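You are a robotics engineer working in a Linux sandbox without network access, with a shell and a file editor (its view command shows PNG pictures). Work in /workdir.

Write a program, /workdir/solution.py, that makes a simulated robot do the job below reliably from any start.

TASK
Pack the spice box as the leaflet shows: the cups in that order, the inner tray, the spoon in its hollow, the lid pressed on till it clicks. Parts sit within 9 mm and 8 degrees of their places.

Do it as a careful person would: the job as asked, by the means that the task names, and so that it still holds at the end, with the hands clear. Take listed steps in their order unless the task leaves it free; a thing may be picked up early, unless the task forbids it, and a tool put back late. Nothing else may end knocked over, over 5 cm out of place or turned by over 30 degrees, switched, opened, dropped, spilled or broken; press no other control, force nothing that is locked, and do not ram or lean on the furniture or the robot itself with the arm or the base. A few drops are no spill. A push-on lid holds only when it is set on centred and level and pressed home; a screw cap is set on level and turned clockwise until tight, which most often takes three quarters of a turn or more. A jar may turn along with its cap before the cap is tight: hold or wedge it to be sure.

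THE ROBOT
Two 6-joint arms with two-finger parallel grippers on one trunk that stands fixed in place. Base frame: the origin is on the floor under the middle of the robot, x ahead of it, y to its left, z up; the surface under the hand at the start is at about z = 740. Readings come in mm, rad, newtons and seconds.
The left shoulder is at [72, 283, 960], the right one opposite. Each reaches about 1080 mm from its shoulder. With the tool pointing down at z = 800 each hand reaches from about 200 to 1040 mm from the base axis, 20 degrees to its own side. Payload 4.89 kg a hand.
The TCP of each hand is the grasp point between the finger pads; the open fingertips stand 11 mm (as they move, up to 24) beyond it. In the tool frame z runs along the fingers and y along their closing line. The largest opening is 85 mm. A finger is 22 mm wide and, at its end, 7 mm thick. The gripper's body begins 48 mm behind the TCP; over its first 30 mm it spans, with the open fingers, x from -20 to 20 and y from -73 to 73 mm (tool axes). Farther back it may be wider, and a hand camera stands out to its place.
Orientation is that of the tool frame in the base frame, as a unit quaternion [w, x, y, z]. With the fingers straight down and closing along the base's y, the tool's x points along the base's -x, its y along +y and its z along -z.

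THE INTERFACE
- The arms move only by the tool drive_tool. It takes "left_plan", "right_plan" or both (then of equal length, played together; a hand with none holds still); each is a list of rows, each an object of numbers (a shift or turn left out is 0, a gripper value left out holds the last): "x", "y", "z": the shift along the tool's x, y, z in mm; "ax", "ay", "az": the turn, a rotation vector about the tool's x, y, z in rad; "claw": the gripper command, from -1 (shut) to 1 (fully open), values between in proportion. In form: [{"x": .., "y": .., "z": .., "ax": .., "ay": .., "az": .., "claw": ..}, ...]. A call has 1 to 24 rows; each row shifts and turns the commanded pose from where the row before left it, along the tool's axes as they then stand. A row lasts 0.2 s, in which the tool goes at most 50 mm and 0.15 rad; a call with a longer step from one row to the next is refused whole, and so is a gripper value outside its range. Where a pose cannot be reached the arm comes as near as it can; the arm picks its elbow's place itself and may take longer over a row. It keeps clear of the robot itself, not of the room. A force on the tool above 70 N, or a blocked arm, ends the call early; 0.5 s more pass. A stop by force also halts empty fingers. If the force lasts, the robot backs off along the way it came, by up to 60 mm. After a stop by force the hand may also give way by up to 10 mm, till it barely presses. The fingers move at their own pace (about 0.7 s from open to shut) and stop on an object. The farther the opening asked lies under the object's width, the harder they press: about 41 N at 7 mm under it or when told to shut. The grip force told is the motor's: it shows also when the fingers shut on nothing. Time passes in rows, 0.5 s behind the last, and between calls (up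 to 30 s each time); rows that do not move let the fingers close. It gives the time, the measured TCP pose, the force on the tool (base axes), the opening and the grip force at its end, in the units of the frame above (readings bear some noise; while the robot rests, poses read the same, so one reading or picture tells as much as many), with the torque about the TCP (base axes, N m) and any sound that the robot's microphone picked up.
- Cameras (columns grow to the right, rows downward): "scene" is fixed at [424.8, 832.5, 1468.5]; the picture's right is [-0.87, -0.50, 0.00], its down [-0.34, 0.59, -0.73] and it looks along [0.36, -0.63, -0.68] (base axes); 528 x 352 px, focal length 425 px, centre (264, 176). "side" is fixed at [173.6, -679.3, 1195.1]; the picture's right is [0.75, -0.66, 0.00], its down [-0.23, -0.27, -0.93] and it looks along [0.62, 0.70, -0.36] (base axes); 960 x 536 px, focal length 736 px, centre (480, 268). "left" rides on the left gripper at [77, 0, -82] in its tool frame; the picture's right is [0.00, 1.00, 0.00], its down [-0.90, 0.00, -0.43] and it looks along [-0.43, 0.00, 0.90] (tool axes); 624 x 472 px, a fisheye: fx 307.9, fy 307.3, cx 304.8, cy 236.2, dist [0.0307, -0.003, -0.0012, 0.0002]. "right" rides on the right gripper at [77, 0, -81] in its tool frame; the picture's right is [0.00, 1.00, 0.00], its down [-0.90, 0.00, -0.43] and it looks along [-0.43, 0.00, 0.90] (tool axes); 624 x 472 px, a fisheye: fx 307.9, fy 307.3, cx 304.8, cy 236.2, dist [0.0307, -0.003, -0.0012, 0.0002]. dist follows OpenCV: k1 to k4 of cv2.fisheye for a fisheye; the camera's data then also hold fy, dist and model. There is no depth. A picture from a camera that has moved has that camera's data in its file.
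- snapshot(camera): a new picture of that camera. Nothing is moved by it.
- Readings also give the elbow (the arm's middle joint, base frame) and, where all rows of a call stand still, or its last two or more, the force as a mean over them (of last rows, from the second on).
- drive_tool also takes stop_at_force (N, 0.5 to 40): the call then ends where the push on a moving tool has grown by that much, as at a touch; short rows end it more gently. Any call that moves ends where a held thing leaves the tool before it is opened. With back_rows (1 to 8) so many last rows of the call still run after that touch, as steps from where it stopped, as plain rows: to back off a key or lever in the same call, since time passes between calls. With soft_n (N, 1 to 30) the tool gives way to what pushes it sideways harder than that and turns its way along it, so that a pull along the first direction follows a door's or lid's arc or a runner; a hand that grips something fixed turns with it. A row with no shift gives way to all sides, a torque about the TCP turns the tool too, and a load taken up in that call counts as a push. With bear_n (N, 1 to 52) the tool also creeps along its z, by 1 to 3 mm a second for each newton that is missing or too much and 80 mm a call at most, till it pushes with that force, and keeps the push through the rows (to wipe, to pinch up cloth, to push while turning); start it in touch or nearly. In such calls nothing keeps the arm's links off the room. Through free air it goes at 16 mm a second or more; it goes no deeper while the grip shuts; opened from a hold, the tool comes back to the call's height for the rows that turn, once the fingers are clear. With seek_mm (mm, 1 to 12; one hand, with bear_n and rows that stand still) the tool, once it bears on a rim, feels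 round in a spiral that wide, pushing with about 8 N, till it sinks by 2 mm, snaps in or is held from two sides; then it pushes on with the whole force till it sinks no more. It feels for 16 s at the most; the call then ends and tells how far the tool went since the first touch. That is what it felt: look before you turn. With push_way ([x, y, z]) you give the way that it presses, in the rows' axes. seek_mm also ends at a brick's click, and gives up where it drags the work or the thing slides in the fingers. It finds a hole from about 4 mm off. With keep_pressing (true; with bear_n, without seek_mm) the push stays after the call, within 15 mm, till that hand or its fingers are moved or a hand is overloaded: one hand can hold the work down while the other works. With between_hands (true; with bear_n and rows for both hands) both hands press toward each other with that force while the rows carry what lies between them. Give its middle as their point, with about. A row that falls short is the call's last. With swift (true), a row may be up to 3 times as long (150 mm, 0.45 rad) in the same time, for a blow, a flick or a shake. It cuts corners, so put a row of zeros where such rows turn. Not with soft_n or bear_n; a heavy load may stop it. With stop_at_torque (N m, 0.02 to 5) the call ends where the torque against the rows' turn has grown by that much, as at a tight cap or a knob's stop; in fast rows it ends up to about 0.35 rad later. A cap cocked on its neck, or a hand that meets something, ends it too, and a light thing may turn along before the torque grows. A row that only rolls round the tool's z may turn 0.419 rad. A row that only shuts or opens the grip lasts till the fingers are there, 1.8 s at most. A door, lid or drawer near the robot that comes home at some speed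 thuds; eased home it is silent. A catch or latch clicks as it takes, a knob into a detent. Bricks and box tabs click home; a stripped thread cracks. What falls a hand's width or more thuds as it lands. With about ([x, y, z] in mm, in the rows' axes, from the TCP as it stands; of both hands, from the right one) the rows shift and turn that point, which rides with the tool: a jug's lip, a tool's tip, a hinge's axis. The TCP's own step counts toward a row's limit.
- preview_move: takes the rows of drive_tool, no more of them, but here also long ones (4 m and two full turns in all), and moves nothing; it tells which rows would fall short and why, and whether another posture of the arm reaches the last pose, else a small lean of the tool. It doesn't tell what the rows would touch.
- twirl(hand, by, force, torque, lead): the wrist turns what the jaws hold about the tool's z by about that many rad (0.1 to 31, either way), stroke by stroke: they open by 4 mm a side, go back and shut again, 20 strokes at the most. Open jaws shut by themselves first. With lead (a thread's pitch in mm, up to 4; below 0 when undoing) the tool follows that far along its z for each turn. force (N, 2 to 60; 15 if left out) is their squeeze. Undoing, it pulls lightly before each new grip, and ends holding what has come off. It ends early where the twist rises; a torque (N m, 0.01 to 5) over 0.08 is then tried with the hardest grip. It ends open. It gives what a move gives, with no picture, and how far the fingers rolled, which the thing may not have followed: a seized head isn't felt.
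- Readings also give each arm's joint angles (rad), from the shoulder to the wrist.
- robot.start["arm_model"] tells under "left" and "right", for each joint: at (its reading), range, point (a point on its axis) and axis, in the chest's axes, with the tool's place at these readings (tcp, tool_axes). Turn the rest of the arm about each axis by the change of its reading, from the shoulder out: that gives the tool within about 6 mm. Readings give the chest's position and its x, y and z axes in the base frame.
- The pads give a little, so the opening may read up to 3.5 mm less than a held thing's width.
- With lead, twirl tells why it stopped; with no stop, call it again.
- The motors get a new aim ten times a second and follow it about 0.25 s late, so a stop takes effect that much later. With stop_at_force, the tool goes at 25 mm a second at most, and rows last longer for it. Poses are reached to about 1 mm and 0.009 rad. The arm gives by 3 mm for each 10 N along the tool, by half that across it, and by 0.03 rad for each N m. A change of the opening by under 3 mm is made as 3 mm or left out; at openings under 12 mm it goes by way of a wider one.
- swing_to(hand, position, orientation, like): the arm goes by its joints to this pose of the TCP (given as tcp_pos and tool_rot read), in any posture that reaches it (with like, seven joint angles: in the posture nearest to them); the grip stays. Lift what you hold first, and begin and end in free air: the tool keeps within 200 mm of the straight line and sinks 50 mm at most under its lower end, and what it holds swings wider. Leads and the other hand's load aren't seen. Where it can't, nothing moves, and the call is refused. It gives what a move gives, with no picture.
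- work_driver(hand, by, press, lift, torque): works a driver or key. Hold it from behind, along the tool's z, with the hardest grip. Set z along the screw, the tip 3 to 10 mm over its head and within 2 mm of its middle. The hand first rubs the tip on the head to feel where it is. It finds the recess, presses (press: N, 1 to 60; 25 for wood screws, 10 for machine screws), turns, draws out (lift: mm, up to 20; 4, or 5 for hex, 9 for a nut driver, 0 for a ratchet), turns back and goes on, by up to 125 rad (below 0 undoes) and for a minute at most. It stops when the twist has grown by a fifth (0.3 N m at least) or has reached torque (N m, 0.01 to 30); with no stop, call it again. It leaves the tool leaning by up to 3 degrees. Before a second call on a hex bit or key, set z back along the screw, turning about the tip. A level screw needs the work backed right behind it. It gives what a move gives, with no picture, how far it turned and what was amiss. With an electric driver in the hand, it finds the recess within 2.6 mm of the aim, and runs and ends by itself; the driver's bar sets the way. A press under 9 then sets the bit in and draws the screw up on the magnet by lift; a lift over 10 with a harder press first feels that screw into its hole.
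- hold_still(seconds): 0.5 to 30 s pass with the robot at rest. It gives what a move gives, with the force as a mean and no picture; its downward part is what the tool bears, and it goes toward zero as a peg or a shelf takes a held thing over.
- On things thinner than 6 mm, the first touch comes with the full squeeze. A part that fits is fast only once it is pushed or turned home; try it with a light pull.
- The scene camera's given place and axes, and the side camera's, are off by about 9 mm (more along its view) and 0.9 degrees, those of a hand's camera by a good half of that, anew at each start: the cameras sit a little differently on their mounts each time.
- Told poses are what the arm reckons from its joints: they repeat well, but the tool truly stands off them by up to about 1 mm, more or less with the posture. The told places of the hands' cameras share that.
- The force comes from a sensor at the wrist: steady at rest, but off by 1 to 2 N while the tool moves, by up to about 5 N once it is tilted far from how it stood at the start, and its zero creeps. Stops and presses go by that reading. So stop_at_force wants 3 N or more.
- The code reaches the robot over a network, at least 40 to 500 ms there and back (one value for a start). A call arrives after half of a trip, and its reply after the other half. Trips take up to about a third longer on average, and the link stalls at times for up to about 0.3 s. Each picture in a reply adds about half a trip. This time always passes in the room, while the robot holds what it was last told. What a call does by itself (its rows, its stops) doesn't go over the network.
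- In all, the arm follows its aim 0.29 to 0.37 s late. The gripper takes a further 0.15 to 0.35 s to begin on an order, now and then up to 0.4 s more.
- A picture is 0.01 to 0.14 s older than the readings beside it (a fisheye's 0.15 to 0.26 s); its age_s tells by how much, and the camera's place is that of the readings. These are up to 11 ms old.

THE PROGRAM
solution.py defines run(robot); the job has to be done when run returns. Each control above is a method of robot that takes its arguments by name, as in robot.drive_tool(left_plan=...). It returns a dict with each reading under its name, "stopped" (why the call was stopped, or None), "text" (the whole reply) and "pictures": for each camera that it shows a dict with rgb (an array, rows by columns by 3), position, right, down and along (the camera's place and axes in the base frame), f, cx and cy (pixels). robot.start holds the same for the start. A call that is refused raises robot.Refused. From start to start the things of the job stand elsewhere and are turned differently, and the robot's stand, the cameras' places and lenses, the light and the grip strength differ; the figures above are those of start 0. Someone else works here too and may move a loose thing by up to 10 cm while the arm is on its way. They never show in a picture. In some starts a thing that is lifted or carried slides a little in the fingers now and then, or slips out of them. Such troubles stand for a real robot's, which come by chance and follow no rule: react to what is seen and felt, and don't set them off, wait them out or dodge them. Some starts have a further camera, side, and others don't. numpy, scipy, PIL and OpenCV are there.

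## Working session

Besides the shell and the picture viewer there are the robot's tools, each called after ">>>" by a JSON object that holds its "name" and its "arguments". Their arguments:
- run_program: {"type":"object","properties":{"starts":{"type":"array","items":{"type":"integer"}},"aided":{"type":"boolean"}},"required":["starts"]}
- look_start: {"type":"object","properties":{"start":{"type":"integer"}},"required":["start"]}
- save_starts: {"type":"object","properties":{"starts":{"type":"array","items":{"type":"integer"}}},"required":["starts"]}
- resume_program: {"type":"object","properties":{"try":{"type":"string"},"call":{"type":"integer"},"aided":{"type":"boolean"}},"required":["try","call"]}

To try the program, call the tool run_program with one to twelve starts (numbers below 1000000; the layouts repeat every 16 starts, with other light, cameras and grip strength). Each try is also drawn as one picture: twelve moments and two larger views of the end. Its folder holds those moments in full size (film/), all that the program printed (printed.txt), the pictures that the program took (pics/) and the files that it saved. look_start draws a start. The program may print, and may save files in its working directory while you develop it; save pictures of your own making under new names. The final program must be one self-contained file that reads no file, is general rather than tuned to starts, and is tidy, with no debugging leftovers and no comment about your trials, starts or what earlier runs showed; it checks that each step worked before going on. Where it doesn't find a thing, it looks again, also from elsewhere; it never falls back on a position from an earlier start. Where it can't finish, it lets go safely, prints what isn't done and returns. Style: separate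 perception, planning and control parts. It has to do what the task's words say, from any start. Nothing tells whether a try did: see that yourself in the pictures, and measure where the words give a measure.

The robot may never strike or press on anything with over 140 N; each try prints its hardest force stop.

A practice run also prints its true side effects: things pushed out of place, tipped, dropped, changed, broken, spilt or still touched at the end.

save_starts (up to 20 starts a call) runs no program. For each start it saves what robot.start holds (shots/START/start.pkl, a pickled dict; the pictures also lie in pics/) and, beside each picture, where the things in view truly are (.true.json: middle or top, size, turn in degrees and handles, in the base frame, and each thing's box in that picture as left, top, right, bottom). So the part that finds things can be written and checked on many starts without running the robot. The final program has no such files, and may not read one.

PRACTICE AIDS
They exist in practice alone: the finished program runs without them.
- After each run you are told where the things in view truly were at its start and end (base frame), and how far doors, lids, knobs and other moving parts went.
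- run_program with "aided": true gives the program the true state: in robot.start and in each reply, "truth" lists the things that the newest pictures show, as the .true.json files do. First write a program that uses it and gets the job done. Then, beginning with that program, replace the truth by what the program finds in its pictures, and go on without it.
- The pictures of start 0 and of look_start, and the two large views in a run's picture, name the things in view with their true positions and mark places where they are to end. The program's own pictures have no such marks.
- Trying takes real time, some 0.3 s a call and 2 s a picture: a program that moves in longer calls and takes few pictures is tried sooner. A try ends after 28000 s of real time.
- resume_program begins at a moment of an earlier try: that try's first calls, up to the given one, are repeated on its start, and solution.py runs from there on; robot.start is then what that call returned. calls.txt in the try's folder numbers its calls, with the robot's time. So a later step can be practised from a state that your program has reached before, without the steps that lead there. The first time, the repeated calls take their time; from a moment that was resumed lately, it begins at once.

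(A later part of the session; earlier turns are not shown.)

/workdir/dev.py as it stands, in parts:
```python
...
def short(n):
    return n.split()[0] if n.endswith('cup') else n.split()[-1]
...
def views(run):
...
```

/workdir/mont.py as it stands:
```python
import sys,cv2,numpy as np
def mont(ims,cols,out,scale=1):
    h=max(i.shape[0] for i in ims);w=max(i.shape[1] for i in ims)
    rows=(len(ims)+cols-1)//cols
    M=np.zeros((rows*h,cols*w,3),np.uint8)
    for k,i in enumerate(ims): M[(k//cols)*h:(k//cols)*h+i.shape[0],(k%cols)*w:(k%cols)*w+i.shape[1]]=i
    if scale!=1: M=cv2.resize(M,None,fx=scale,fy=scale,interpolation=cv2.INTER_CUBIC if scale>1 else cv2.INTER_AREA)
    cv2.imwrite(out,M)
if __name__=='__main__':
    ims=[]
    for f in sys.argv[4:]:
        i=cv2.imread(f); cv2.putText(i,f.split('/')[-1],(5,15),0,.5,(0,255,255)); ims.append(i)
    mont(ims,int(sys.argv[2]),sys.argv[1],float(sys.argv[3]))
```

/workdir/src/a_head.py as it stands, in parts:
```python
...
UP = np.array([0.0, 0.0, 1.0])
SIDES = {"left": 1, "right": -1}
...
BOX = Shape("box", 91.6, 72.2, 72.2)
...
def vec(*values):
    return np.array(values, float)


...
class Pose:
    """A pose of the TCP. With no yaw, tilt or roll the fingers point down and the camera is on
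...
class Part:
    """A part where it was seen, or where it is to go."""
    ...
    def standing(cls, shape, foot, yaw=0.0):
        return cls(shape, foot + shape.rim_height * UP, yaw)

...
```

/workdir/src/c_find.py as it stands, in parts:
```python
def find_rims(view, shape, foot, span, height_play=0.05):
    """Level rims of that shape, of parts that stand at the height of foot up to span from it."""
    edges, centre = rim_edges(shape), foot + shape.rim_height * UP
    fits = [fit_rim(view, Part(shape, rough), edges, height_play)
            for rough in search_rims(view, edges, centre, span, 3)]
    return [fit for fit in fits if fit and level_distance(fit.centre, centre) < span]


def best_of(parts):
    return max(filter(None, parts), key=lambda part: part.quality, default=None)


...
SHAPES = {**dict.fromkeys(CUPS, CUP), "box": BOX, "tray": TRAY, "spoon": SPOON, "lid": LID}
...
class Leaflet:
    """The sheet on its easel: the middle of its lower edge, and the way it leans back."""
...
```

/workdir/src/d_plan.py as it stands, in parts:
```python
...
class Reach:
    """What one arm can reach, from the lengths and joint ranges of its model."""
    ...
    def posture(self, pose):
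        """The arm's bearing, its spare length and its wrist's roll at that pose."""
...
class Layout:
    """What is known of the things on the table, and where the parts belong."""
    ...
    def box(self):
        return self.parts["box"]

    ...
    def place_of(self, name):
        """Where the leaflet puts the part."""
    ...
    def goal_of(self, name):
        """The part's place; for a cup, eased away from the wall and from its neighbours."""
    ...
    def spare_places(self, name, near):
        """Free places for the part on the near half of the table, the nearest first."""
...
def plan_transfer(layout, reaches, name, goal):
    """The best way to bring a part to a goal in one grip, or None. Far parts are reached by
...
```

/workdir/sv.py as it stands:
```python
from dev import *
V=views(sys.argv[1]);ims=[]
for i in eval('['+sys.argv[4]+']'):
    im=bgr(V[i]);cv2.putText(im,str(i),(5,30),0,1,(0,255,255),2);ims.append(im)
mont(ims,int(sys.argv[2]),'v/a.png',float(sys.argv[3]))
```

```bash
cd /workdir && cat > t3.py <<'EOF'
from dev import *
import json
def truth(s):
    T={}
    for f in glob.glob(f'/workdir/shots/{s}/pics/*.true.json'):
        for t in json.load(open(f))['things']: T[short(t['name'])]=t
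    return T
def setup(s):
    st=pickle.load(open(f'shots/{s}/start.pkl','rb'))
    R={h:Reach(st['arm_model'][h],vec(*st['chest position'])) for h in SIDES}
    L=Layout();L.drawn={'white': None, 'green': -30, 'red': 30, 'yellow': 90, 'brown': 150, 'orange': 210, 'black': 270}
    for n,t in truth(s).items():
        if n in SHAPES: L.parts[n]=Part.standing(SHAPES[n],vec(*t['centre'][:2],740),t['yaw'] if n in('tray','spoon') else 0.)
    L.leaflet=Leaflet(vec(max(1010,L.box.centre[0]+290),L.box.centre[1],744),0)
    return L,R
if __name__=='__main__':
  for s in range(16):
    L,R=setup(s);out=[];t=time.time()
    for n in L.unpacked:
        if n not in L.parts: L.parts[n]=L.place_of(n);out.append(n+'?');continue
        p=plan_transfer(L,R,n,L.goal_of(n))
        if not p:
            q=plan_transfer(L,R,n,L.spare_places(n,L.parts[n])[0]);out.append(f'{n}:ASIDE {q and q.pick}')
        elif p.cost>12: out.append(f'{n}:{p.side[0]}{p.pick.tilt},{p.pick.yaw:.0f}>{p.place.yaw:.0f} o{p.pick.opening:.0f} c{p.cost:.0f}')
        L.parts[n]=L.place_of(n)
    print(s,round(time.time()-t,1),' | '.join(out))
EOF
python3 t3.py
```

```text
0 3.3 red:r10,10>-40 o36 c15
1 3.4 red:r15,0>-40 o36 c15
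2 3.3 
3 3.3 spoon:r20,2>-90 o32 c28
4 3.1 
5 3.5 
6 3.2 spoon:l0,100>-90 o32 c14
7 3.5 
8 3.5 black:l-15,150>10 o36 c17 | spoon:l-25,144>-90 o32 c22
9 3.4 
10 3.8 white:r-15,-160>-130 o36 c14 | spoon:l10,17>-90 o35 c16
11 3.6 brown:r15,50>50 o36 c14
12 4.0 orange:r-25,180>-40 o36 c27
13 3.4 green:r-30,-150>100 o36 c32
14 3.6 brown:r15,30>40 o36 c14
15 4.0 red:l-25,140>130 o36 c23
```

>>> {"name": "run_program", "arguments": {"starts": [100,101,102,103,104,105], "aided": true}}

```text
start 100: the program ran to its end; ended at 525 s after 261 calls; force stops 0; side effects: none; picture: runs/009_start100/film.png
truly, at the start (base frame, mm): round spice box middle [652.0, -58.0, 776.0], turned 84.0 degrees; white salt cup middle [801.0, -475.0, 764.0], turned 140.0 degrees; yellow turmeric cup middle [1009.0, 347.0, 764.0], turned -145.0 degrees; red chilli powder cup middle [846.0, -117.0, 764.0], turned -179.0 degrees; green fennel seed cup middle [976.0, -413.0, 764.0], turned -55.0 degrees; black mustard seed cup middle [891.0, 31.0, 764.0], turned 1.0 degrees; orange sambar powder cup middle [944.0, 205.0, 764.0], turned 85.0 degrees; brown cumin cup middle [957.0, -227.0, 764.0], turned -176.0 degrees; inner tray middle [700.0, 187.0, 749.0], turned -88.0 degrees; spice spoon middle [856.0, 389.0, 745.0], turned -67.0 degrees; spice box lid middle [716.0, -300.0, 759.0], turned -12.0 degrees
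truly, at the end (base frame, mm): round spice box middle [652.0, -58.0, 776.0], turned 84.0 degrees; white salt cup middle [652.0, -58.0, 768.0], turned 139.0 degrees; yellow turmeric cup middle [712.0, -59.0, 768.0], turned -144.0 degrees; red chilli powder cup middle [683.0, -109.0, 768.0], turned -179.0 degrees; green fennel seed cup middle [623.0, -108.0, 768.0], turned -55.0 degrees; black mustard seed cup middle [593.0, -58.0, 768.0], turned 3.0 degrees; orange sambar powder cup middle [624.0, -7.0, 768.0], turned 85.0 degrees; brown cumin cup middle [681.0, -7.0, 768.0], turned -177.0 degrees; inner tray middle [652.0, -58.0, 805.0], turned -89.0 degrees; spice spoon middle [607.0, -58.0, 804.0], turned -89.0 degrees; spice box lid middle [652.0, -58.0, 820.0], turned -11.0 degrees

start 101: the program ran to its end; ended at 197 s after 93 calls; force stops 0; side effects: none; picture: runs/009_start101/film.png
truly, at the start (base frame, mm): round spice box middle [683.0, 87.0, 776.0], turned 173.0 degrees; white salt cup middle [895.0, -278.0, 764.0], turned 171.0 degrees; yellow turmeric cup middle [832.0, 245.0, 764.0], turned -90.0 degrees; red chilli powder cup middle [883.0, -109.0, 764.0], turned -153.0 degrees; green fennel seed cup middle [791.0, -450.0, 764.0], turned -125.0 degrees; black mustard seed cup middle [844.0, 409.0, 764.0], turned -128.0 degrees; orange sambar powder cup middle [913.0, 5.0, 764.0], turned -96.0 degrees; brown cumin cup middle [664.0, -330.0, 764.0], turned 136.0 degrees; inner tray middle [650.0, 370.0, 749.0], turned -17.0 degrees; spice spoon middle [908.0, 533.0, 745.0], turned -40.0 degrees; spice box lid middle [706.0, -151.0, 759.0], turned -104.0 degrees
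truly, at the end (base frame, mm): round spice box middle [683.0, 87.0, 776.0], turned 173.0 degrees; white salt cup middle [895.0, -278.0, 764.0], turned 171.0 degrees; yellow turmeric cup middle [832.0, 245.0, 764.0], turned -90.0 degrees; red chilli powder cup middle [883.0, -109.0, 764.0], turned -153.0 degrees; green fennel seed cup middle [791.0, -450.0, 764.0], turned -125.0 degrees; black mustard seed cup middle [844.0, 409.0, 764.0], turned -128.0 degrees; orange sambar powder cup middle [913.0, 5.0, 764.0], turned -96.0 degrees; brown cumin cup middle [664.0, -330.0, 764.0], turned 136.0 degrees; inner tray middle [650.0, 370.0, 749.0], turned -17.0 degrees; spice spoon middle [908.0, 533.0, 745.0], turned -40.0 degrees; spice box lid middle [706.0, -151.0, 759.0], turned -104.0 degrees

start 102: the program ran to its end; ended at 567 s after 306 calls; force stops 0; side effects: none; picture: runs/009_start102/film.png
truly, at the start (base frame, mm): round spice box middle [680.0, 79.0, 776.0], turned -8.0 degrees; white salt cup middle [921.0, -284.0, 764.0], turned -143.0 degrees; yellow turmeric cup middle [862.0, 341.0, 764.0], turned -108.0 degrees; red chilli powder cup middle [927.0, -13.0, 764.0], turned -141.0 degrees; green fennel seed cup middle [733.0, -379.0, 764.0], turned -127.0 degrees; black mustard seed cup middle [907.0, 254.0, 764.0], turned 4.0 degrees; orange sambar powder cup middle [865.0, 87.0, 764.0], turned -39.0 degrees; brown cumin cup middle [930.0, -152.0, 764.0], turned -80.0 degrees; inner tray middle [686.0, 328.0, 749.0], turned -62.0 degrees; spice spoon middle [970.0, 270.0, 745.0], turned 100.0 degrees; spice box lid middle [710.0, -187.0, 759.0], turned -90.0 degrees
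truly, at the end (base frame, mm): round spice box middle [679.0, 77.0, 776.0], turned -8.0 degrees; white salt cup middle [677.0, 78.0, 768.0], turned -145.0 degrees; yellow turmeric cup middle [738.0, 78.0, 768.0], turned -108.0 degrees; red chilli powder cup middle [709.0, 27.0, 768.0], turned 180.0 degrees; green fennel seed cup middle [649.0, 26.0, 768.0], turned -122.0 degrees; black mustard seed cup middle [619.0, 79.0, 768.0], turned 5.0 degrees; orange sambar powder cup middle [649.0, 130.0, 768.0], turned -39.0 degrees; brown cumin cup middle [710.0, 129.0, 768.0], turned -80.0 degrees; inner tray middle [678.0, 77.0, 805.0], turned -90.0 degrees; spice spoon middle [633.0, 79.0, 804.0], turned -89.0 degrees; spice box lid middle [679.0, 77.0, 820.0], turned -89.0 degrees

start 103: the program ran to its end; ended at 332 s after 153 calls; force stops 0; side effects: none; picture: runs/009_start103/film.png
truly, at the start (base frame, mm): round spice box middle [644.0, 128.0, 776.0], turned -173.0 degrees; white salt cup middle [878.0, 178.0, 764.0], turned 142.0 degrees; yellow turmeric cup middle [657.0, 553.0, 764.0], turned -97.0 degrees; red chilli powder cup middle [929.0, 4.0, 764.0], turned 61.0 degrees; green fennel seed cup middle [826.0, 32.0, 764.0], turned -44.0 degrees; black mustard seed cup middle [913.0, 280.0, 764.0], turned -27.0 degrees; orange sambar powder cup middle [945.0, 379.0, 764.0], turned 36.0 degrees; brown cumin cup middle [777.0, -295.0, 764.0], turned 20.0 degrees; inner tray middle [746.0, 368.0, 749.0], turned -93.0 degrees; spice spoon middle [884.0, 539.0, 745.0], turned 176.0 degrees; spice box lid middle [625.0, -107.0, 759.0], turned 178.0 degrees
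truly, at the end (base frame, mm): round spice box middle [644.0, 128.0, 776.0], turned -173.0 degrees; white salt cup middle [644.0, 129.0, 768.0], turned 142.0 degrees; yellow turmeric cup middle [657.0, 553.0, 764.0], turned -97.0 degrees; red chilli powder cup middle [929.0, 4.0, 764.0], turned 61.0 degrees; green fennel seed cup middle [614.0, 78.0, 768.0], turned -45.0 degrees; black mustard seed cup middle [913.0, 280.0, 764.0], turned -27.0 degrees; orange sambar powder cup middle [945.0, 379.0, 764.0], turned 36.0 degrees; brown cumin cup middle [777.0, -295.0, 764.0], turned 20.0 degrees; inner tray middle [746.0, 368.0, 749.0], turned -93.0 degrees; spice spoon middle [884.0, 539.0, 745.0], turned 176.0 degrees; spice box lid middle [625.0, -107.0, 759.0], turned 178.0 degrees

start 104: the program ran to its end; ended at 589 s after 289 calls; force stops 0; side effects: none; picture: runs/009_start104/film.png
truly, at the start (base frame, mm): round spice box middle [743.0, 141.0, 776.0], turned -5.0 degrees; white salt cup middle [949.0, -91.0, 764.0], turned -177.0 degrees; yellow turmeric cup middle [961.0, 483.0, 764.0], turned 172.0 degrees; red chilli powder cup middle [897.0, 140.0, 764.0], turned 95.0 degrees; green fennel seed cup middle [838.0, -165.0, 764.0], turned 108.0 degrees; black mustard seed cup middle [984.0, 76.0, 764.0], turned 8.0 degrees; orange sambar powder cup middle [918.0, 383.0, 764.0], turned -88.0 degrees; brown cumin cup middle [910.0, -256.0, 764.0], turned -61.0 degrees; inner tray middle [744.0, 407.0, 749.0], turned 127.0 degrees; spice spoon middle [1062.0, 503.0, 745.0], turned 144.0 degrees; spice box lid middle [652.0, -88.0, 759.0], turned -179.0 degrees
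truly, at the end (base frame, mm): round spice box middle [700.0, 159.0, 776.0], turned -5.0 degrees; white salt cup middle [702.0, 158.0, 768.0], turned -177.0 degrees; yellow turmeric cup middle [760.0, 160.0, 768.0], turned 171.0 degrees; red chilli powder cup middle [728.0, 107.0, 768.0], turned 86.0 degrees; green fennel seed cup middle [670.0, 108.0, 768.0], turned 108.0 degrees; black mustard seed cup middle [610.0, 240.0, 765.0], turned -129.0 degrees; orange sambar powder cup middle [669.0, 211.0, 768.0], turned -89.0 degrees; brown cumin cup middle [730.0, 209.0, 768.0], turned -61.0 degrees; inner tray middle [744.0, 407.0, 749.0], turned 127.0 degrees; spice spoon middle [1062.0, 503.0, 745.0], turned 144.0 degrees; spice box lid middle [652.0, -88.0, 759.0], turned -179.0 degrees

start 105: the program ran to its end; ended at 543 s after 264 calls; force stops 0; side effects: none; picture: runs/009_start105/film.png
truly, at the start (base frame, mm): round spice box middle [768.0, -42.0, 776.0], turned -3.0 degrees; white salt cup middle [865.0, -387.0, 764.0], turned -6.0 degrees; yellow turmeric cup middle [872.0, 425.0, 764.0], turned 49.0 degrees; red chilli powder cup middle [955.0, -392.0, 764.0], turned -166.0 degrees; green fennel seed cup middle [836.0, -272.0, 764.0], turned -40.0 degrees; black mustard seed cup middle [944.0, 79.0, 764.0], turned -43.0 degrees; orange sambar powder cup middle [935.0, -40.0, 764.0], turned -165.0 degrees; brown cumin cup middle [924.0, -189.0, 764.0], turned 177.0 degrees; inner tray middle [761.0, 191.0, 749.0], turned -72.0 degrees; spice spoon middle [729.0, 389.0, 745.0], turned -26.0 degrees; spice box lid middle [604.0, -337.0, 759.0], turned -137.0 degrees
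truly, at the end (base frame, mm): round spice box middle [768.0, -42.0, 776.0], turned -3.0 degrees; white salt cup middle [770.0, -42.0, 768.0], turned -6.0 degrees; yellow turmeric cup middle [827.0, -42.0, 768.0], turned 48.0 degrees; red chilli powder cup middle [799.0, -94.0, 768.0], turned -167.0 degrees; green fennel seed cup middle [739.0, -93.0, 768.0], turned -40.0 degrees; black mustard seed cup middle [710.0, -43.0, 768.0], turned -43.0 degrees; orange sambar powder cup middle [739.0, 9.0, 768.0], turned -94.0 degrees; brown cumin cup middle [797.0, 9.0, 768.0], turned 177.0 degrees; inner tray middle [768.0, -43.0, 805.0], turned -90.0 degrees; spice spoon middle [721.0, -42.0, 804.0], turned -91.0 degrees; spice box lid middle [768.0, -42.0, 820.0], turned -137.0 degrees
```

```bash
cd /workdir; cat > ev.sh <<'EOF'
# ev.sh RUNNUMBER : events of each try
for d in /workdir/runs/$1_start*; do echo "--- $(basename $d) $(tail -1 $d/trace.txt)"; grep -n '^!!' $d/trace.txt | cut -c1-${2:-150} | head -${3:-14}; done
EOF
bash ev.sh 009
```

```text
--- 009_start100 cpu 44.849149241
127:!! Looking again: the fingers met something over the white cup.
131:!! found white (650.8 -57.9 778.3 yaw 0.0 lean 0.0 q 0.60) view 35
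167:!! Looking again: the white cup is not where it was seen.
170:!! found white (651.1 -59.8 778.3 yaw 0.0 lean 0.0 q 0.68) view 44
379:!! The spice box is packed and its lid has clicked.
--- 009_start101 cpu 9.543495136
55:!! found box (676.2 84.5 812.2 yaw 0.0 lean 0.0 q 0.33) view 23
80:!! found box (676.3 84.5 812.2 yaw 0.0 lean 0.0 q 0.33) view 34
96:!! found box (681.7 85.3 812.2 yaw 0.0 lean 0.0 q 1.00) view 41
97:!! Not finished: the left camera's views of the box don't agree. Not done: white cup, yellow cup, red cup, green cup, black cup, orange cup, brown 
--- 009_start102 cpu 52.14842144
73:!! heard thud
74:!! Looking again: the part slipped out of the fingers.
77:!! found white (919.7 -290.5 775.0 yaw 0.0 lean 0.0 q 1.00) view 23
144:!! Looking again: the fingers met something over the white cup.
148:!! found white (677.1 79.4 778.3 yaw 0.0 lean 0.0 q 0.68) view 39
161:!! Looking again: the fingers met something over the white cup.
165:!! found white (677.1 79.9 778.3 yaw 0.0 lean 0.0 q 0.64) view 43
178:!! Looking again: the fingers met something over the white cup.
182:!! found white (677.0 79.6 778.3 yaw 0.0 lean 0.0 q 0.68) view 47
448:!! The spice box is packed and its lid has clicked.
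--- 009_start103 cpu 37.342819214
94:!! Looking again: the white cup is not where it was seen.
97:!! found white (640.5 128.5 778.3 yaw 0.0 lean 0.0 q 0.68) view 28
139:!! Looking again: the fingers met something over the white cup.
143:!! found white (641.1 128.2 778.3 yaw 0.0 lean 0.0 q 0.68) view 38
156:!! Looking again: the fingers met something over the white cup.
160:!! found white (641.1 128.1 778.3 yaw 0.0 lean 0.0 q 0.69) view 42
173:!! Looking again: the fingers met something over the white cup.
177:!! found white (641.4 128.0 778.3 yaw 0.0 lean 0.0 q 0.67) view 46
190:!! Looking again: the fingers met something over the white cup.
194:!! found white (641.4 128.3 778.3 yaw 0.0 lean 0.0 q 0.65) view 50
207:!! Looking again: the fingers met something over the white cup.
211:!! found white (641.2 128.3 778.3 yaw 0.0 lean 0.0 q 0.65) view 54
224:!! Looking again: the fingers met something over the white cup.
228:!! found white (641.7 128.2 778.3 yaw 0.0 lean 0.0 q 0.65) view 58
--- 009_start104 cpu 83.901485817
126:!! Looking again: the fingers met something over the white cup.
130:!! found white (741.1 139.8 778.3 yaw 0.0 lean 0.0 q 0.65) view 35
143:!! Looking again: the fingers met something over the white cup.
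147:!! found white (741.8 139.7 778.3 yaw 0.0 lean 0.0 q 0.65) view 39
187:!! Looking again: the white cup is not where it was seen.
191:!! found white (741.6 139.2 778.3 yaw 0.0 lean 0.0 q 0.73) view 49
205:!! Looking again: the fingers met something over the white cup.
209:!! found white (744.3 138.4 778.3 yaw 0.0 lean 0.0 q 0.64) view 53
314:!! Looking again: the box has been moved.
315:!! put_down
322:!! found black (609.4 239.2 775.0 yaw 0.0 lean 0.0 q 1.00) view 77
327:!! found box (699.8 158.8 812.2 yaw 0.0 lean 0.0 q 0.85) view 79
339:!! Looking again: the black cup is not where it was seen.
343:!! found black (607.8 238.4 775.0 yaw 0.0 lean 0.0 q 1.00) view 83
--- 009_start105 cpu 42.4907764
125:!! Looking again: the fingers met something over the white cup.
129:!! found white (765.1 -41.8 778.3 yaw 0.0 lean 0.0 q 0.63) view 35
382:!! The spice box is packed and its lid has clicked.
```

```bash
cd /workdir && sed -n 100,135p runs/009_start100/trace.txt | cut -c1-170; tail -22 runs/009_start100/trace.txt | cut -c1-170; python3 sv.py 009_start100 3 0.85 "25,31,32,33,34,35"
```

```text
  #73 view 29
inhand [-0.18  0.46  0.49] lean 0.9 dyaw 0.0 q 0.53
  #74 150.3 r 4  [972.6, -413.4, 882.6] F [-0.2, -0.1, -0.9] w 13.6 39.9 
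  #75 154.4 r 16  [624.6, -107.8, 893.9] F [0.7, -0.3, -1.0] w 13.6 40.9 
  #76 view 30
inhand [-0.01 -0.3   4.09] lean 0.6 dyaw 0.0 q 0.53
  #77 158.0 r 11 feel [623.5, -108.4, 849.7] F [0.0, -0.8, -1.2] w 13.6 41.2 
  #78 view 31
inhand [-0.23  0.37 -0.09] lean 0.7 dyaw 0.0 q 0.53
  #79 160.0 r 3 feel [623.5, -108.4, 849.8] F [-0.2, -0.6, -0.9] w 13.6 41.1 
  #80 164.1 r 19 feel [623.3, -108.6, 808.8] F [0.0, -0.1, 0.0] w 13.6 40.6 stopped in row 17 (right hand): touch
lowered green [0.77 0.47 0.11]
  #81 165.9 r 3  [623.3, -108.6, 808.8] F [0.1, -0.1, 0.3] w 20.3 0.0 
  #82 168.2 r 7  [622.5, -108.8, 894.8] F [0.5, 0.0, 0.0] w 20.3 0.2 
  #83 170.2 r 3  [648.2, -81.9, 894.5] F [0.4, -0.6, -0.2] w 85.3 0.1 
  #84 view 32
inspect (652.6 -58.2 812.2 yaw 0.0 lean 0.0 q 0.99) ring -90.0 white[-1.0, -4.5, -12.7] green[-0.1, -0.5, -3.3]
===== bring white call 84 (651.6 -62.7 765.6 yaw 0.0 lean 8.3 q 0.98)
plan right tilt 0 yaw 60 -> 60 open 21 cost 2.0
  #85 177.8 r 24  [655.7, -62.8, 895.3] F [0.1, -0.8, 0.9] w 85.3 0.1 
  #86 178.8 r 1  [655.7, -62.7, 895.3] F [0.1, -0.7, 0.8] w 85.3 0.1 
  #87 view 33
confirm (653.1 -52.9 768.1 yaw 0.0 lean 6.1 q 0.82)
  #88 181.9 r 8  [656.7, -49.5, 814.7] F [0.3, -0.4, 1.2] w 20.9 0.0 
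  #89 view 34
confirm (653.3 -53.9 771.5 yaw 0.0 lean 6.3 q 0.49)
  #90 184.0 r 6 feel [655.8, -49.8, 804.9] F [0.1, -1.0, 1.1] w 20.9 0.2 stopped in row 5 (right hand): touch
!! Looking again: the fingers met something over the white cup.
  #91 186.3 r 7  [656.1, -49.9, 895.2] F [0.4, -0.4, -0.3] w 20.9 0.1 
  #92 188.3 r 6  [677.7, -37.4, 999.8] F [0.4, -0.4, -0.7] w 84.7 0.0 
  #93 view 35
!! found white (650.8 -57.9 778.3 yaw 0.0 lean 0.0 q 0.60) view 35
  #94 191.0 r 5  [673.9, -45.7, 894.8] F [-0.2, 0.1, 0.4] w 84.7 0.1 
  #95 view 36
inspect (652.8 -57.6 812.2 yaw 0.0 lean 0.0 q 0.98) ring -90.0 white[-0.3, -0.1, -3.9] green[1.0, 0.8, -3.3]
===== bring red call 95 (846.0 -117.6 775.0 yaw 0.0 lean 0.0 q 1.00)
inhand [0.13 0.34 0.03] lean 0.1 dyaw 0.0 q 0.68
  #247 498.9 r 3 feel [653.5, -58.8, 867.4] F [-0.3, 0.1, -1.7] w 29.3 40.8 
  #248 501.5 r 12 feel [653.7, -58.3, 847.3] F [-1.0, 0.1, 0.3] w 29.3 40.1 stopped in row 9 (right hand): touch
lowered lid [0.73 0.74 1.74]
  #249 503.1 r 4  [653.1, -58.3, 847.2] F [0.8, 1.3, 2.9] w 29.3 40.9 
  #250 504.8 r 4  [653.4, -58.3, 847.2] F [-0.9, -0.3, 7.3] w 29.3 40.7 
  #251 506.4 r 4  [653.6, -58.2, 847.3] F [-1.3, -0.3, 11.0] w 29.3 41.0 
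  #252 508.1 r 4  [653.5, -58.2, 847.3] F [-0.9, 0.0, 15.2] w 29.3 40.8 
  #253 509.7 r 4  [653.6, -58.1, 847.2] F [-1.3, 0.0, 19.0] w 29.3 40.9 
  #254 511.3 r 4  [653.8, -58.0, 847.1] F [-2.5, -0.5, 23.1] w 29.3 40.5 
  #255 513.0 r 4  [653.5, -58.1, 845.5] F [-4.7, 1.7, 24.1] w 29.3 40.8 
heard snap
  #256 514.6 r 4  [653.5, -58.2, 845.5] F [-1.3, 3.5, 10.6] w 29.3 40.4 
pressed True snap
  #257 517.3 r 3  [653.5, -58.2, 845.6] F [-0.7, 0.4, 0.0] w 36.5 0.0 
  #258 519.1 r 5  [652.7, -59.0, 894.1] F [-0.5, -0.4, -0.1] w 36.5 0.0 
  #259 521.1 r 3  [677.2, -59.7, 894.8] F [-0.2, -0.1, 0.0] w 84.7 0.1 
  #260 view 87
inspect (654.6 -58.0 812.2 yaw 0.0 lean 0.0 q 0.95) ring -90.0 yellow[0.8, 0.2, -0.0] tray[0.3, 0.8, -0.0, 1.5] spoon[1.0, 0.5, 0.0, 2.5] red[0.9, 1.4, -0.0] black[-0.2, 
!! The spice box is packed and its lid has clicked.
  #261 525.3 r 14  [477.3, -539.2, 1040.8] F [0.2, -0.2, -0.2] w 84.7 0.1 
cpu 44.849149241
```

View /workdir/v/a.png

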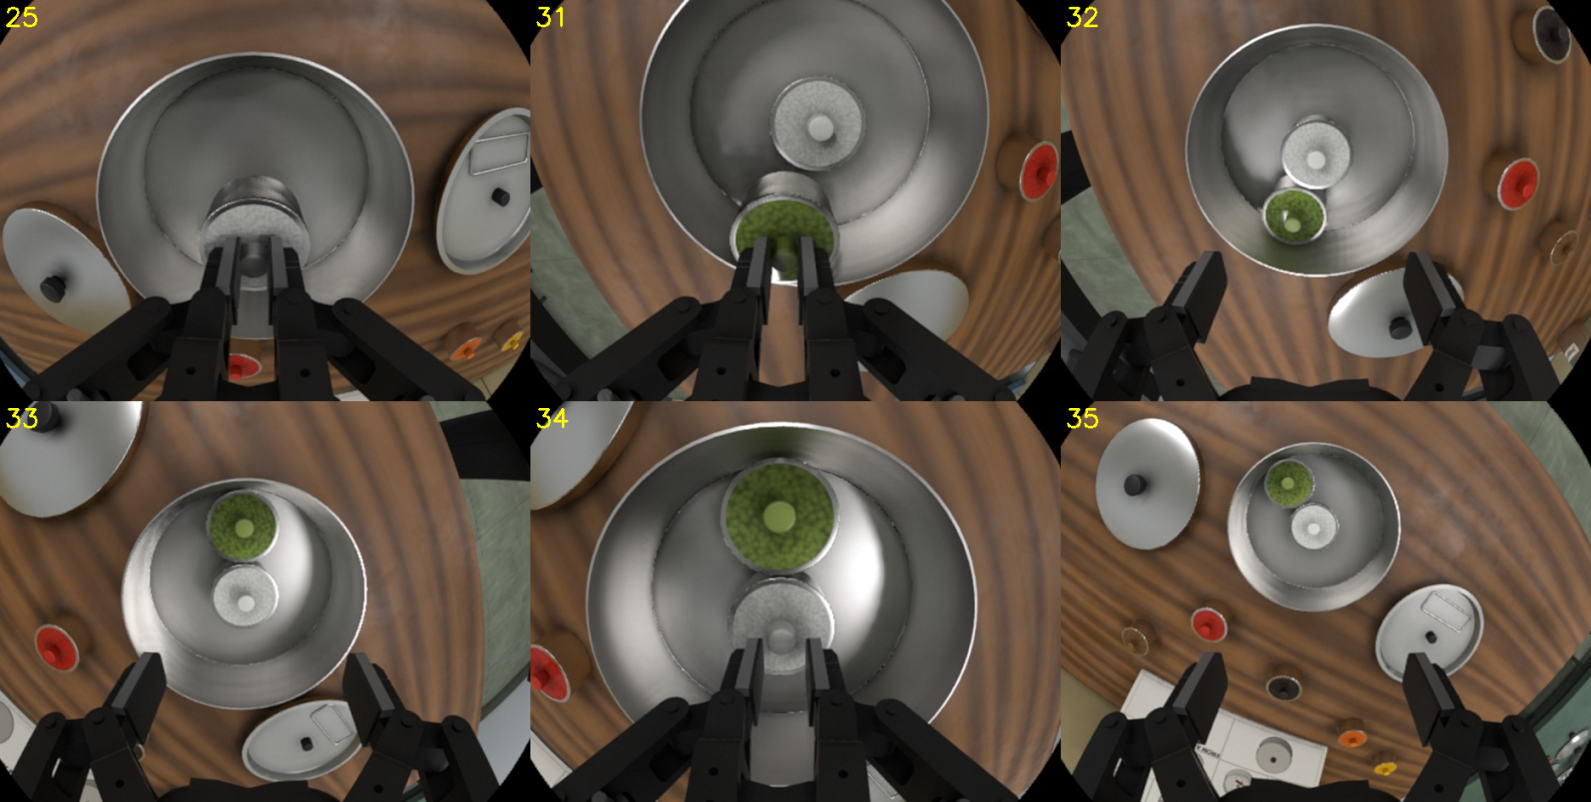

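```bash
cd /workdir && sed -n 88,101p runs/009_start100/trace.txt | cut -c1-150; grep -v '^  #' runs/009_start101/trace.txt | cut -c1-150; sed -n 308,345p runs/009_start104/trace.txt | cut -c1-190;  tail -4 runs/009_start104/trace.txt | cut -c1-190; python3 sv.py 009_start101 4 0.64 "13,14,15,16,17,18,19,20,23,24,25,41"
```

```text
inspect (652.7 -57.8 812.2 yaw 0.0 lean 0.0 q 1.00) ring -90.0 white[-0.3, -0.2, -4.2]
===== bring green call 65 (976.3 -412.7 775.0 yaw 0.0 lean 0.0 q 1.00)
plan right tilt 0 yaw -100 -> -100 open 36 cost 2.1
  #66 139.2 r 14  [968.2, -406.0, 895.8] F [-0.4, 0.2, -0.4] w 85.3 0.0 
  #67 view 27
confirm (975.9 -413.4 775.0 yaw 0.0 lean 0.0 q 1.00)
  #68 142.1 r 8  [975.5, -414.5, 820.6] F [0.4, -0.4, 0.0] w 36.8 0.1 
  #69 view 28
confirm (976.2 -413.0 775.0 yaw 0.0 lean 0.0 q 0.78)
  #70 144.8 r 6 feel [975.9, -413.4, 800.9] F [0.3, -0.6, 0.0] w 36.8 0.0 
  #71 146.8 r 3  [975.9, -413.4, 800.9] F [0.1, -0.6, 0.4] w 13.6 40.5 
  #72 148.4 r 7  [974.5, -413.5, 862.2] F [0.4, -0.1, -0.4] w 13.6 40.4 
  #73 view 29
inhand [-0.18  0.46  0.49] lean 0.9 dyaw 0.0 q 0.53
calib right [ -2.41  -2.1  -10.91   0.26   0.52  -0.25] (683.2 86.9 812.2 yaw 0.0 lean 0.0 q 1.00)
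!! found box (676.2 84.5 812.2 yaw 0.0 lean 0.0 q 0.33) view 23
!! found box (676.3 84.5 812.2 yaw 0.0 lean 0.0 q 0.33) view 34
!! found box (681.7 85.3 812.2 yaw 0.0 lean 0.0 q 1.00) view 41
!! Not finished: the left camera's views of the box don't agree. Not done: white cup, yellow cup, red cup, green cup, black cup, orange cup, brown cup
cpu 9.543495136
  #209 view 75
inhand [-0.18  0.16 -0.05] lean 1.4 dyaw 0.0 q 0.53
  #210 412.3 l 6  [979.8, 78.8, 851.5] F [0.1, -0.6, -1.0] w 13.6 39.7 
  #211 417.3 l 21  [686.2, 140.9, 894.6] F [1.1, -0.1, -1.0] w 13.6 39.8 
  #212 view 76
inhand [ 0.33 -0.81  0.09] lean 4.8 dyaw 0.0 q 0.53
!! Looking again: the box has been moved.
!! put_down
  #213 420.0 l 5  [610.3, 239.8, 893.9] F [0.4, -0.1, -1.2] w 13.6 39.8 
  #214 425.8 l 24 feel [610.8, 239.4, 804.6] F [0.5, 0.1, -0.4] w 13.6 39.5 stopped in row 24 (left hand): touch
  #215 427.6 l 3  [610.8, 239.4, 804.6] F [0.3, 0.1, -0.3] w 20.8 0.0 
  #216 429.9 l 7  [610.2, 239.2, 895.2] F [0.4, 0.3, -0.5] w 20.8 0.0 
  #217 432.1 l 7  [633.4, 232.6, 999.9] F [0.2, -0.4, -0.7] w 84.8 0.0 
  #218 view 77
!! found black (609.4 239.2 775.0 yaw 0.0 lean 0.0 q 1.00) view 77
  #219 436.5 l 7  [768.0, 133.1, 894.6] F [0.2, 0.0, -0.3] w 84.8 0.0 
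  #220 view 78
  #221 438.6 l 5  [766.5, 131.9, 1000.6] F [0.6, 0.0, -0.7] w 84.8 0.1 
  #222 view 79
!! found box (699.8 158.8 812.2 yaw 0.0 lean 0.0 q 0.85) view 79
  #223 440.9 l 5  [722.8, 149.6, 895.1] F [-0.2, -0.2, 0.0] w 84.8 0.0 
  #224 view 80
inspect (699.8 159.1 812.2 yaw 0.0 lean 0.0 q 0.98) ring -90.0 yellow[1.5, 0.1, 0.0] orange[-1.4, 0.5, 0.0] red[-1.2, -0.9, 0.0] green[0.2, -0.2, -0.8] white[1.8, -1.2, 0.0] brown[1.1, -1.9,
===== bring black call 224 (609.4 239.2 775.0 yaw 0.0 lean 0.0 q 1.00)
plan right tilt 0 yaw 140 -> 150 open 36 cost 4.0
  #225 446.5 l 13  [479.7, 539.5, 1040.2] F [0.1, -0.4, -0.7] w 84.8 0.0 
  #226 451.6 r 21  [608.3, 240.0, 895.4] F [0.0, -0.2, -0.5] w 85.2 0.0 
  #227 view 81
confirm (609.4 239.2 775.0 yaw 0.0 lean 0.0 q 0.77)
  #228 454.2 r 7  [609.5, 239.5, 821.8] F [0.2, 0.5, 0.2] w 36.4 0.1 
  #229 view 82
!! Looking again: the black cup is not where it was seen.
  #230 456.7 r 6  [609.4, 239.4, 895.2] F [0.4, -0.1, -0.5] w 36.4 0.0 
  #231 460.0 r 14  [623.4, 256.7, 994.6] F [0.4, 0.6, -1.0] w 85.2 0.0 
  #232 view 83
!! found black (607.8 238.4 775.0 yaw 0.0 lean 0.0 q 1.00) view 83
  #233 464.7 r 6  [715.1, 178.4, 895.7] F [0.4, 0.6, -0.3] w 85.2 0.1 
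  #234 view 84
plan right tilt 0 yaw 140 -> 150 open 36 cost 4.0
!! Not finished: the black cup would not go into its place. Not done: black cup, tray, spoon, lid.
  #289 589.3 r 20  [480.0, -539.4, 1041.3] F [1.0, 0.7, -1.0] w 84.8 0.3 
cpu 83.901485817
```

View /workdir/v/a.png

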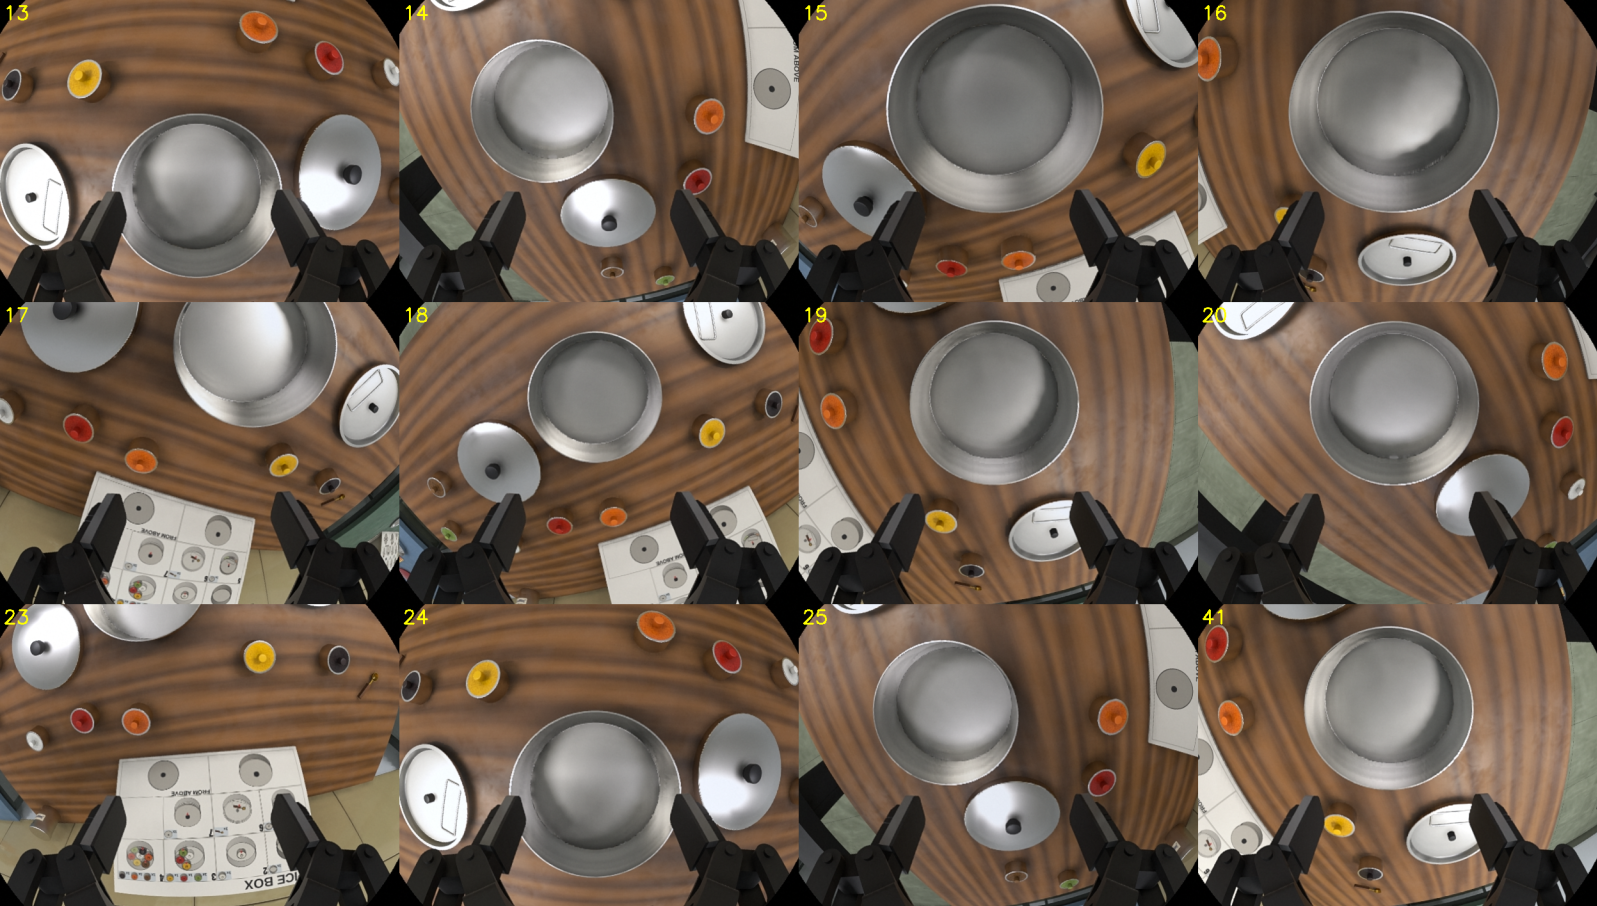

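```bash
cd /workdir && cat > t4.py <<'EOF'
from dev import *
V=views('009_start101')
box=Part(BOX,vec(683.2,86.9,812.2))
for i in range(13,18):
    v=V[i]
    for dz in (-16,-8,0,8,16):
        r=best_of(find_rims(v,BOX,box.foot+dz*UP,40,3.0))
        print(i,dz,r and (r.centre,round(r.quality,2)),end=' | ')
    print()
st=pickle.load(open('shots/4/start.pkl','rb'))
R={h:Reach(st['arm_model'][h],vec(*st['chest position'])) for h in SIDES}
for z in (800,862,882,895): print(z,R['right'].posture(Pose(vec(975,-413.4,z),-100)))
print(R['right'].posture(Pose(vec(968.2,-406,895.8),-100)), vars(R['right']))
print(st['arm_model']['right']['range'])
EOF
python3 t4.py; sed -n 296,311p runs/009_start104/trace.txt | cut -c1-150
```

```text
13 -16 None | 13 -8 None | 13 0 None | 13 8 (array([684.02,  84.2 , 824.03]), np.float64(0.63)) | 13 16 (array([684.02,  84.19, 824.09]), np.float64(0.63)) | 
14 -16 None | 14 -8 None | 14 0 None | 14 8 (array([686.89,  90.6 , 823.94]), np.float64(0.98)) | 14 16 (array([686.9 ,  90.61, 823.98]), np.float64(0.98)) | 
15 -16 None | 15 -8 None | 15 0 None | 15 8 (array([680.76,  90.92, 823.11]), np.float64(0.88)) | 15 16 (array([680.76,  90.92, 823.13]), np.float64(0.88)) | 
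16 -16 None | 16 -8 None | 16 0 (array([681.88,  82.18, 823.3 ]), np.float64(0.92)) | 16 8 (array([681.88,  82.18, 823.32]), np.float64(0.92)) | 16 16 (array([681.88,  82.18, 823.32]), np.float64(0.92)) | 
17 -16 None | 17 -8 None | 17 0 (array([675.77,  85.07, 820.89]), np.float64(0.71)) | 17 8 (array([675.75,  85.04, 820.97]), np.float64(0.7)) | 17 16 (array([675.73,  85.02, 821.02]), np.float64(0.71)) | 
800 (np.float64(-8.0122652491207), np.float64(37.324062319598056), np.float64(-91.9877347508793))
862 (np.float64(-8.0122652491207), np.float64(28.39669888200467), np.float64(-91.9877347508793))
882 (np.float64(-8.0122652491207), np.float64(24.503013000262513), np.float64(-91.9877347508793))
895 (np.float64(-8.0122652491207), np.float64(21.712586005881576), np.float64(-91.9877347508793))
(np.float64(-7.605150011434579), np.float64(28.051238391408106), np.float64(-92.39484998856543)) {'base': array([  60. , -419.9,  960.1]), 'aside': np.float64(133.9739), 'length': np.float64(817.0070537967426), 'wrist': np.float64(141.45559871600682), 'hand': np.float64(242.00907), 'roll_range': np.float64(175.00021824019274)}
[[-2.96706, 2.96706], [-1.65806, 1.95477], [0.0, 0.0], [0.03491, 2.86234], [-1.15192, 4.76475], [-2.96706, 2.96706], [-3.05433, 3.05433]]
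inspect (743.4 141.0 812.2 yaw 0.0 lean 0.0 q 0.97) ring -90.0 yellow[1.1, 0.3, -0.0] orange[-1.6, 0.8, -0.0] red[-1.4, -0.8, -0.0] green[-0.5, 0.3, -
===== bring black call 201 (984.3 76.0 775.0 yaw 0.0 lean 0.0 q 1.00)
plan left tilt -15 yaw 150 -> 10 open 36 cost 16.9
  #202 401.0 l 9  [968.4, 80.8, 893.7] F [-0.7, -0.8, -0.5] w 84.8 0.0 
  #203 view 73
confirm (984.9 75.7 775.0 yaw 0.0 lean 0.0 q 1.00)
  #204 403.9 l 7  [981.8, 77.5, 823.2] F [-0.1, -0.5, -0.3] w 36.4 0.1 
  #205 view 74
confirm (984.4 76.0 775.0 yaw 0.0 lean 0.0 q 0.63)
  #206 406.6 l 6 feel [981.5, 77.4, 804.2] F [-0.3, -0.9, 0.2] w 36.4 0.0 
  #207 408.9 l 3  [981.7, 77.4, 804.5] F [0.4, -1.3, 1.3] w 13.6 39.7 
  #208 410.2 l 7  [981.7, 77.4, 822.1] F [-0.1, -0.7, -1.3] w 13.6 40.2 
  #209 view 75
inhand [-0.18  0.16 -0.05] lean 1.4 dyaw 0.0 q 0.53
  #210 412.3 l 6  [979.8, 78.8, 851.5] F [0.1, -0.6, -1.0] w 13.6 39.7 
  #211 417.3 l 21  [686.2, 140.9, 894.6] F [1.1, -0.1, -1.0] w 13.6 39.8 
```

```bash
cd /workdir && python3 -c "
from dev import *
for s in (0,4):
    st=pickle.load(open(f'shots/{s}/start.pkl','rb'));m=st['arm_model']['right']
    print(np.c_[np.array(m['point']),np.array(m['axis'])],m['tcp'])
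"
```

```text
[[  60.   -420.      0.      0.      0.      1.  ]
 [  19.9  -288.      0.     -0.29    0.96    0.  ]
 [  19.9  -288.      0.      0.      0.      0.  ]
 [ 116.8  -395.4   420.5    -0.29    0.96    0.  ]
 [ 485.7  -283.3   349.4     0.29   -0.96    0.  ]
 [ 448.7  -161.8   349.4    -0.96   -0.29   -0.  ]
 [ 544.5  -132.6   249.5     0.      0.     -1.  ]] [544.6, -132.5, 107.5]
[[  60.   -420.      0.      0.      0.      1.  ]
 [  47.8  -282.5     0.     -0.09    1.      0.  ]
 [  47.8  -282.5     0.      0.      0.      0.  ]
 [ 193.6  -401.1   403.1    -0.09    1.      0.  ]
 [ 573.1  -367.4   310.9     0.09   -1.      0.  ]
 [ 561.9  -240.9   310.9    -1.     -0.09   -0.  ]
 [ 661.5  -232.    210.9     0.     -0.     -1.  ]] [661.5, -232.0, 68.9]
```

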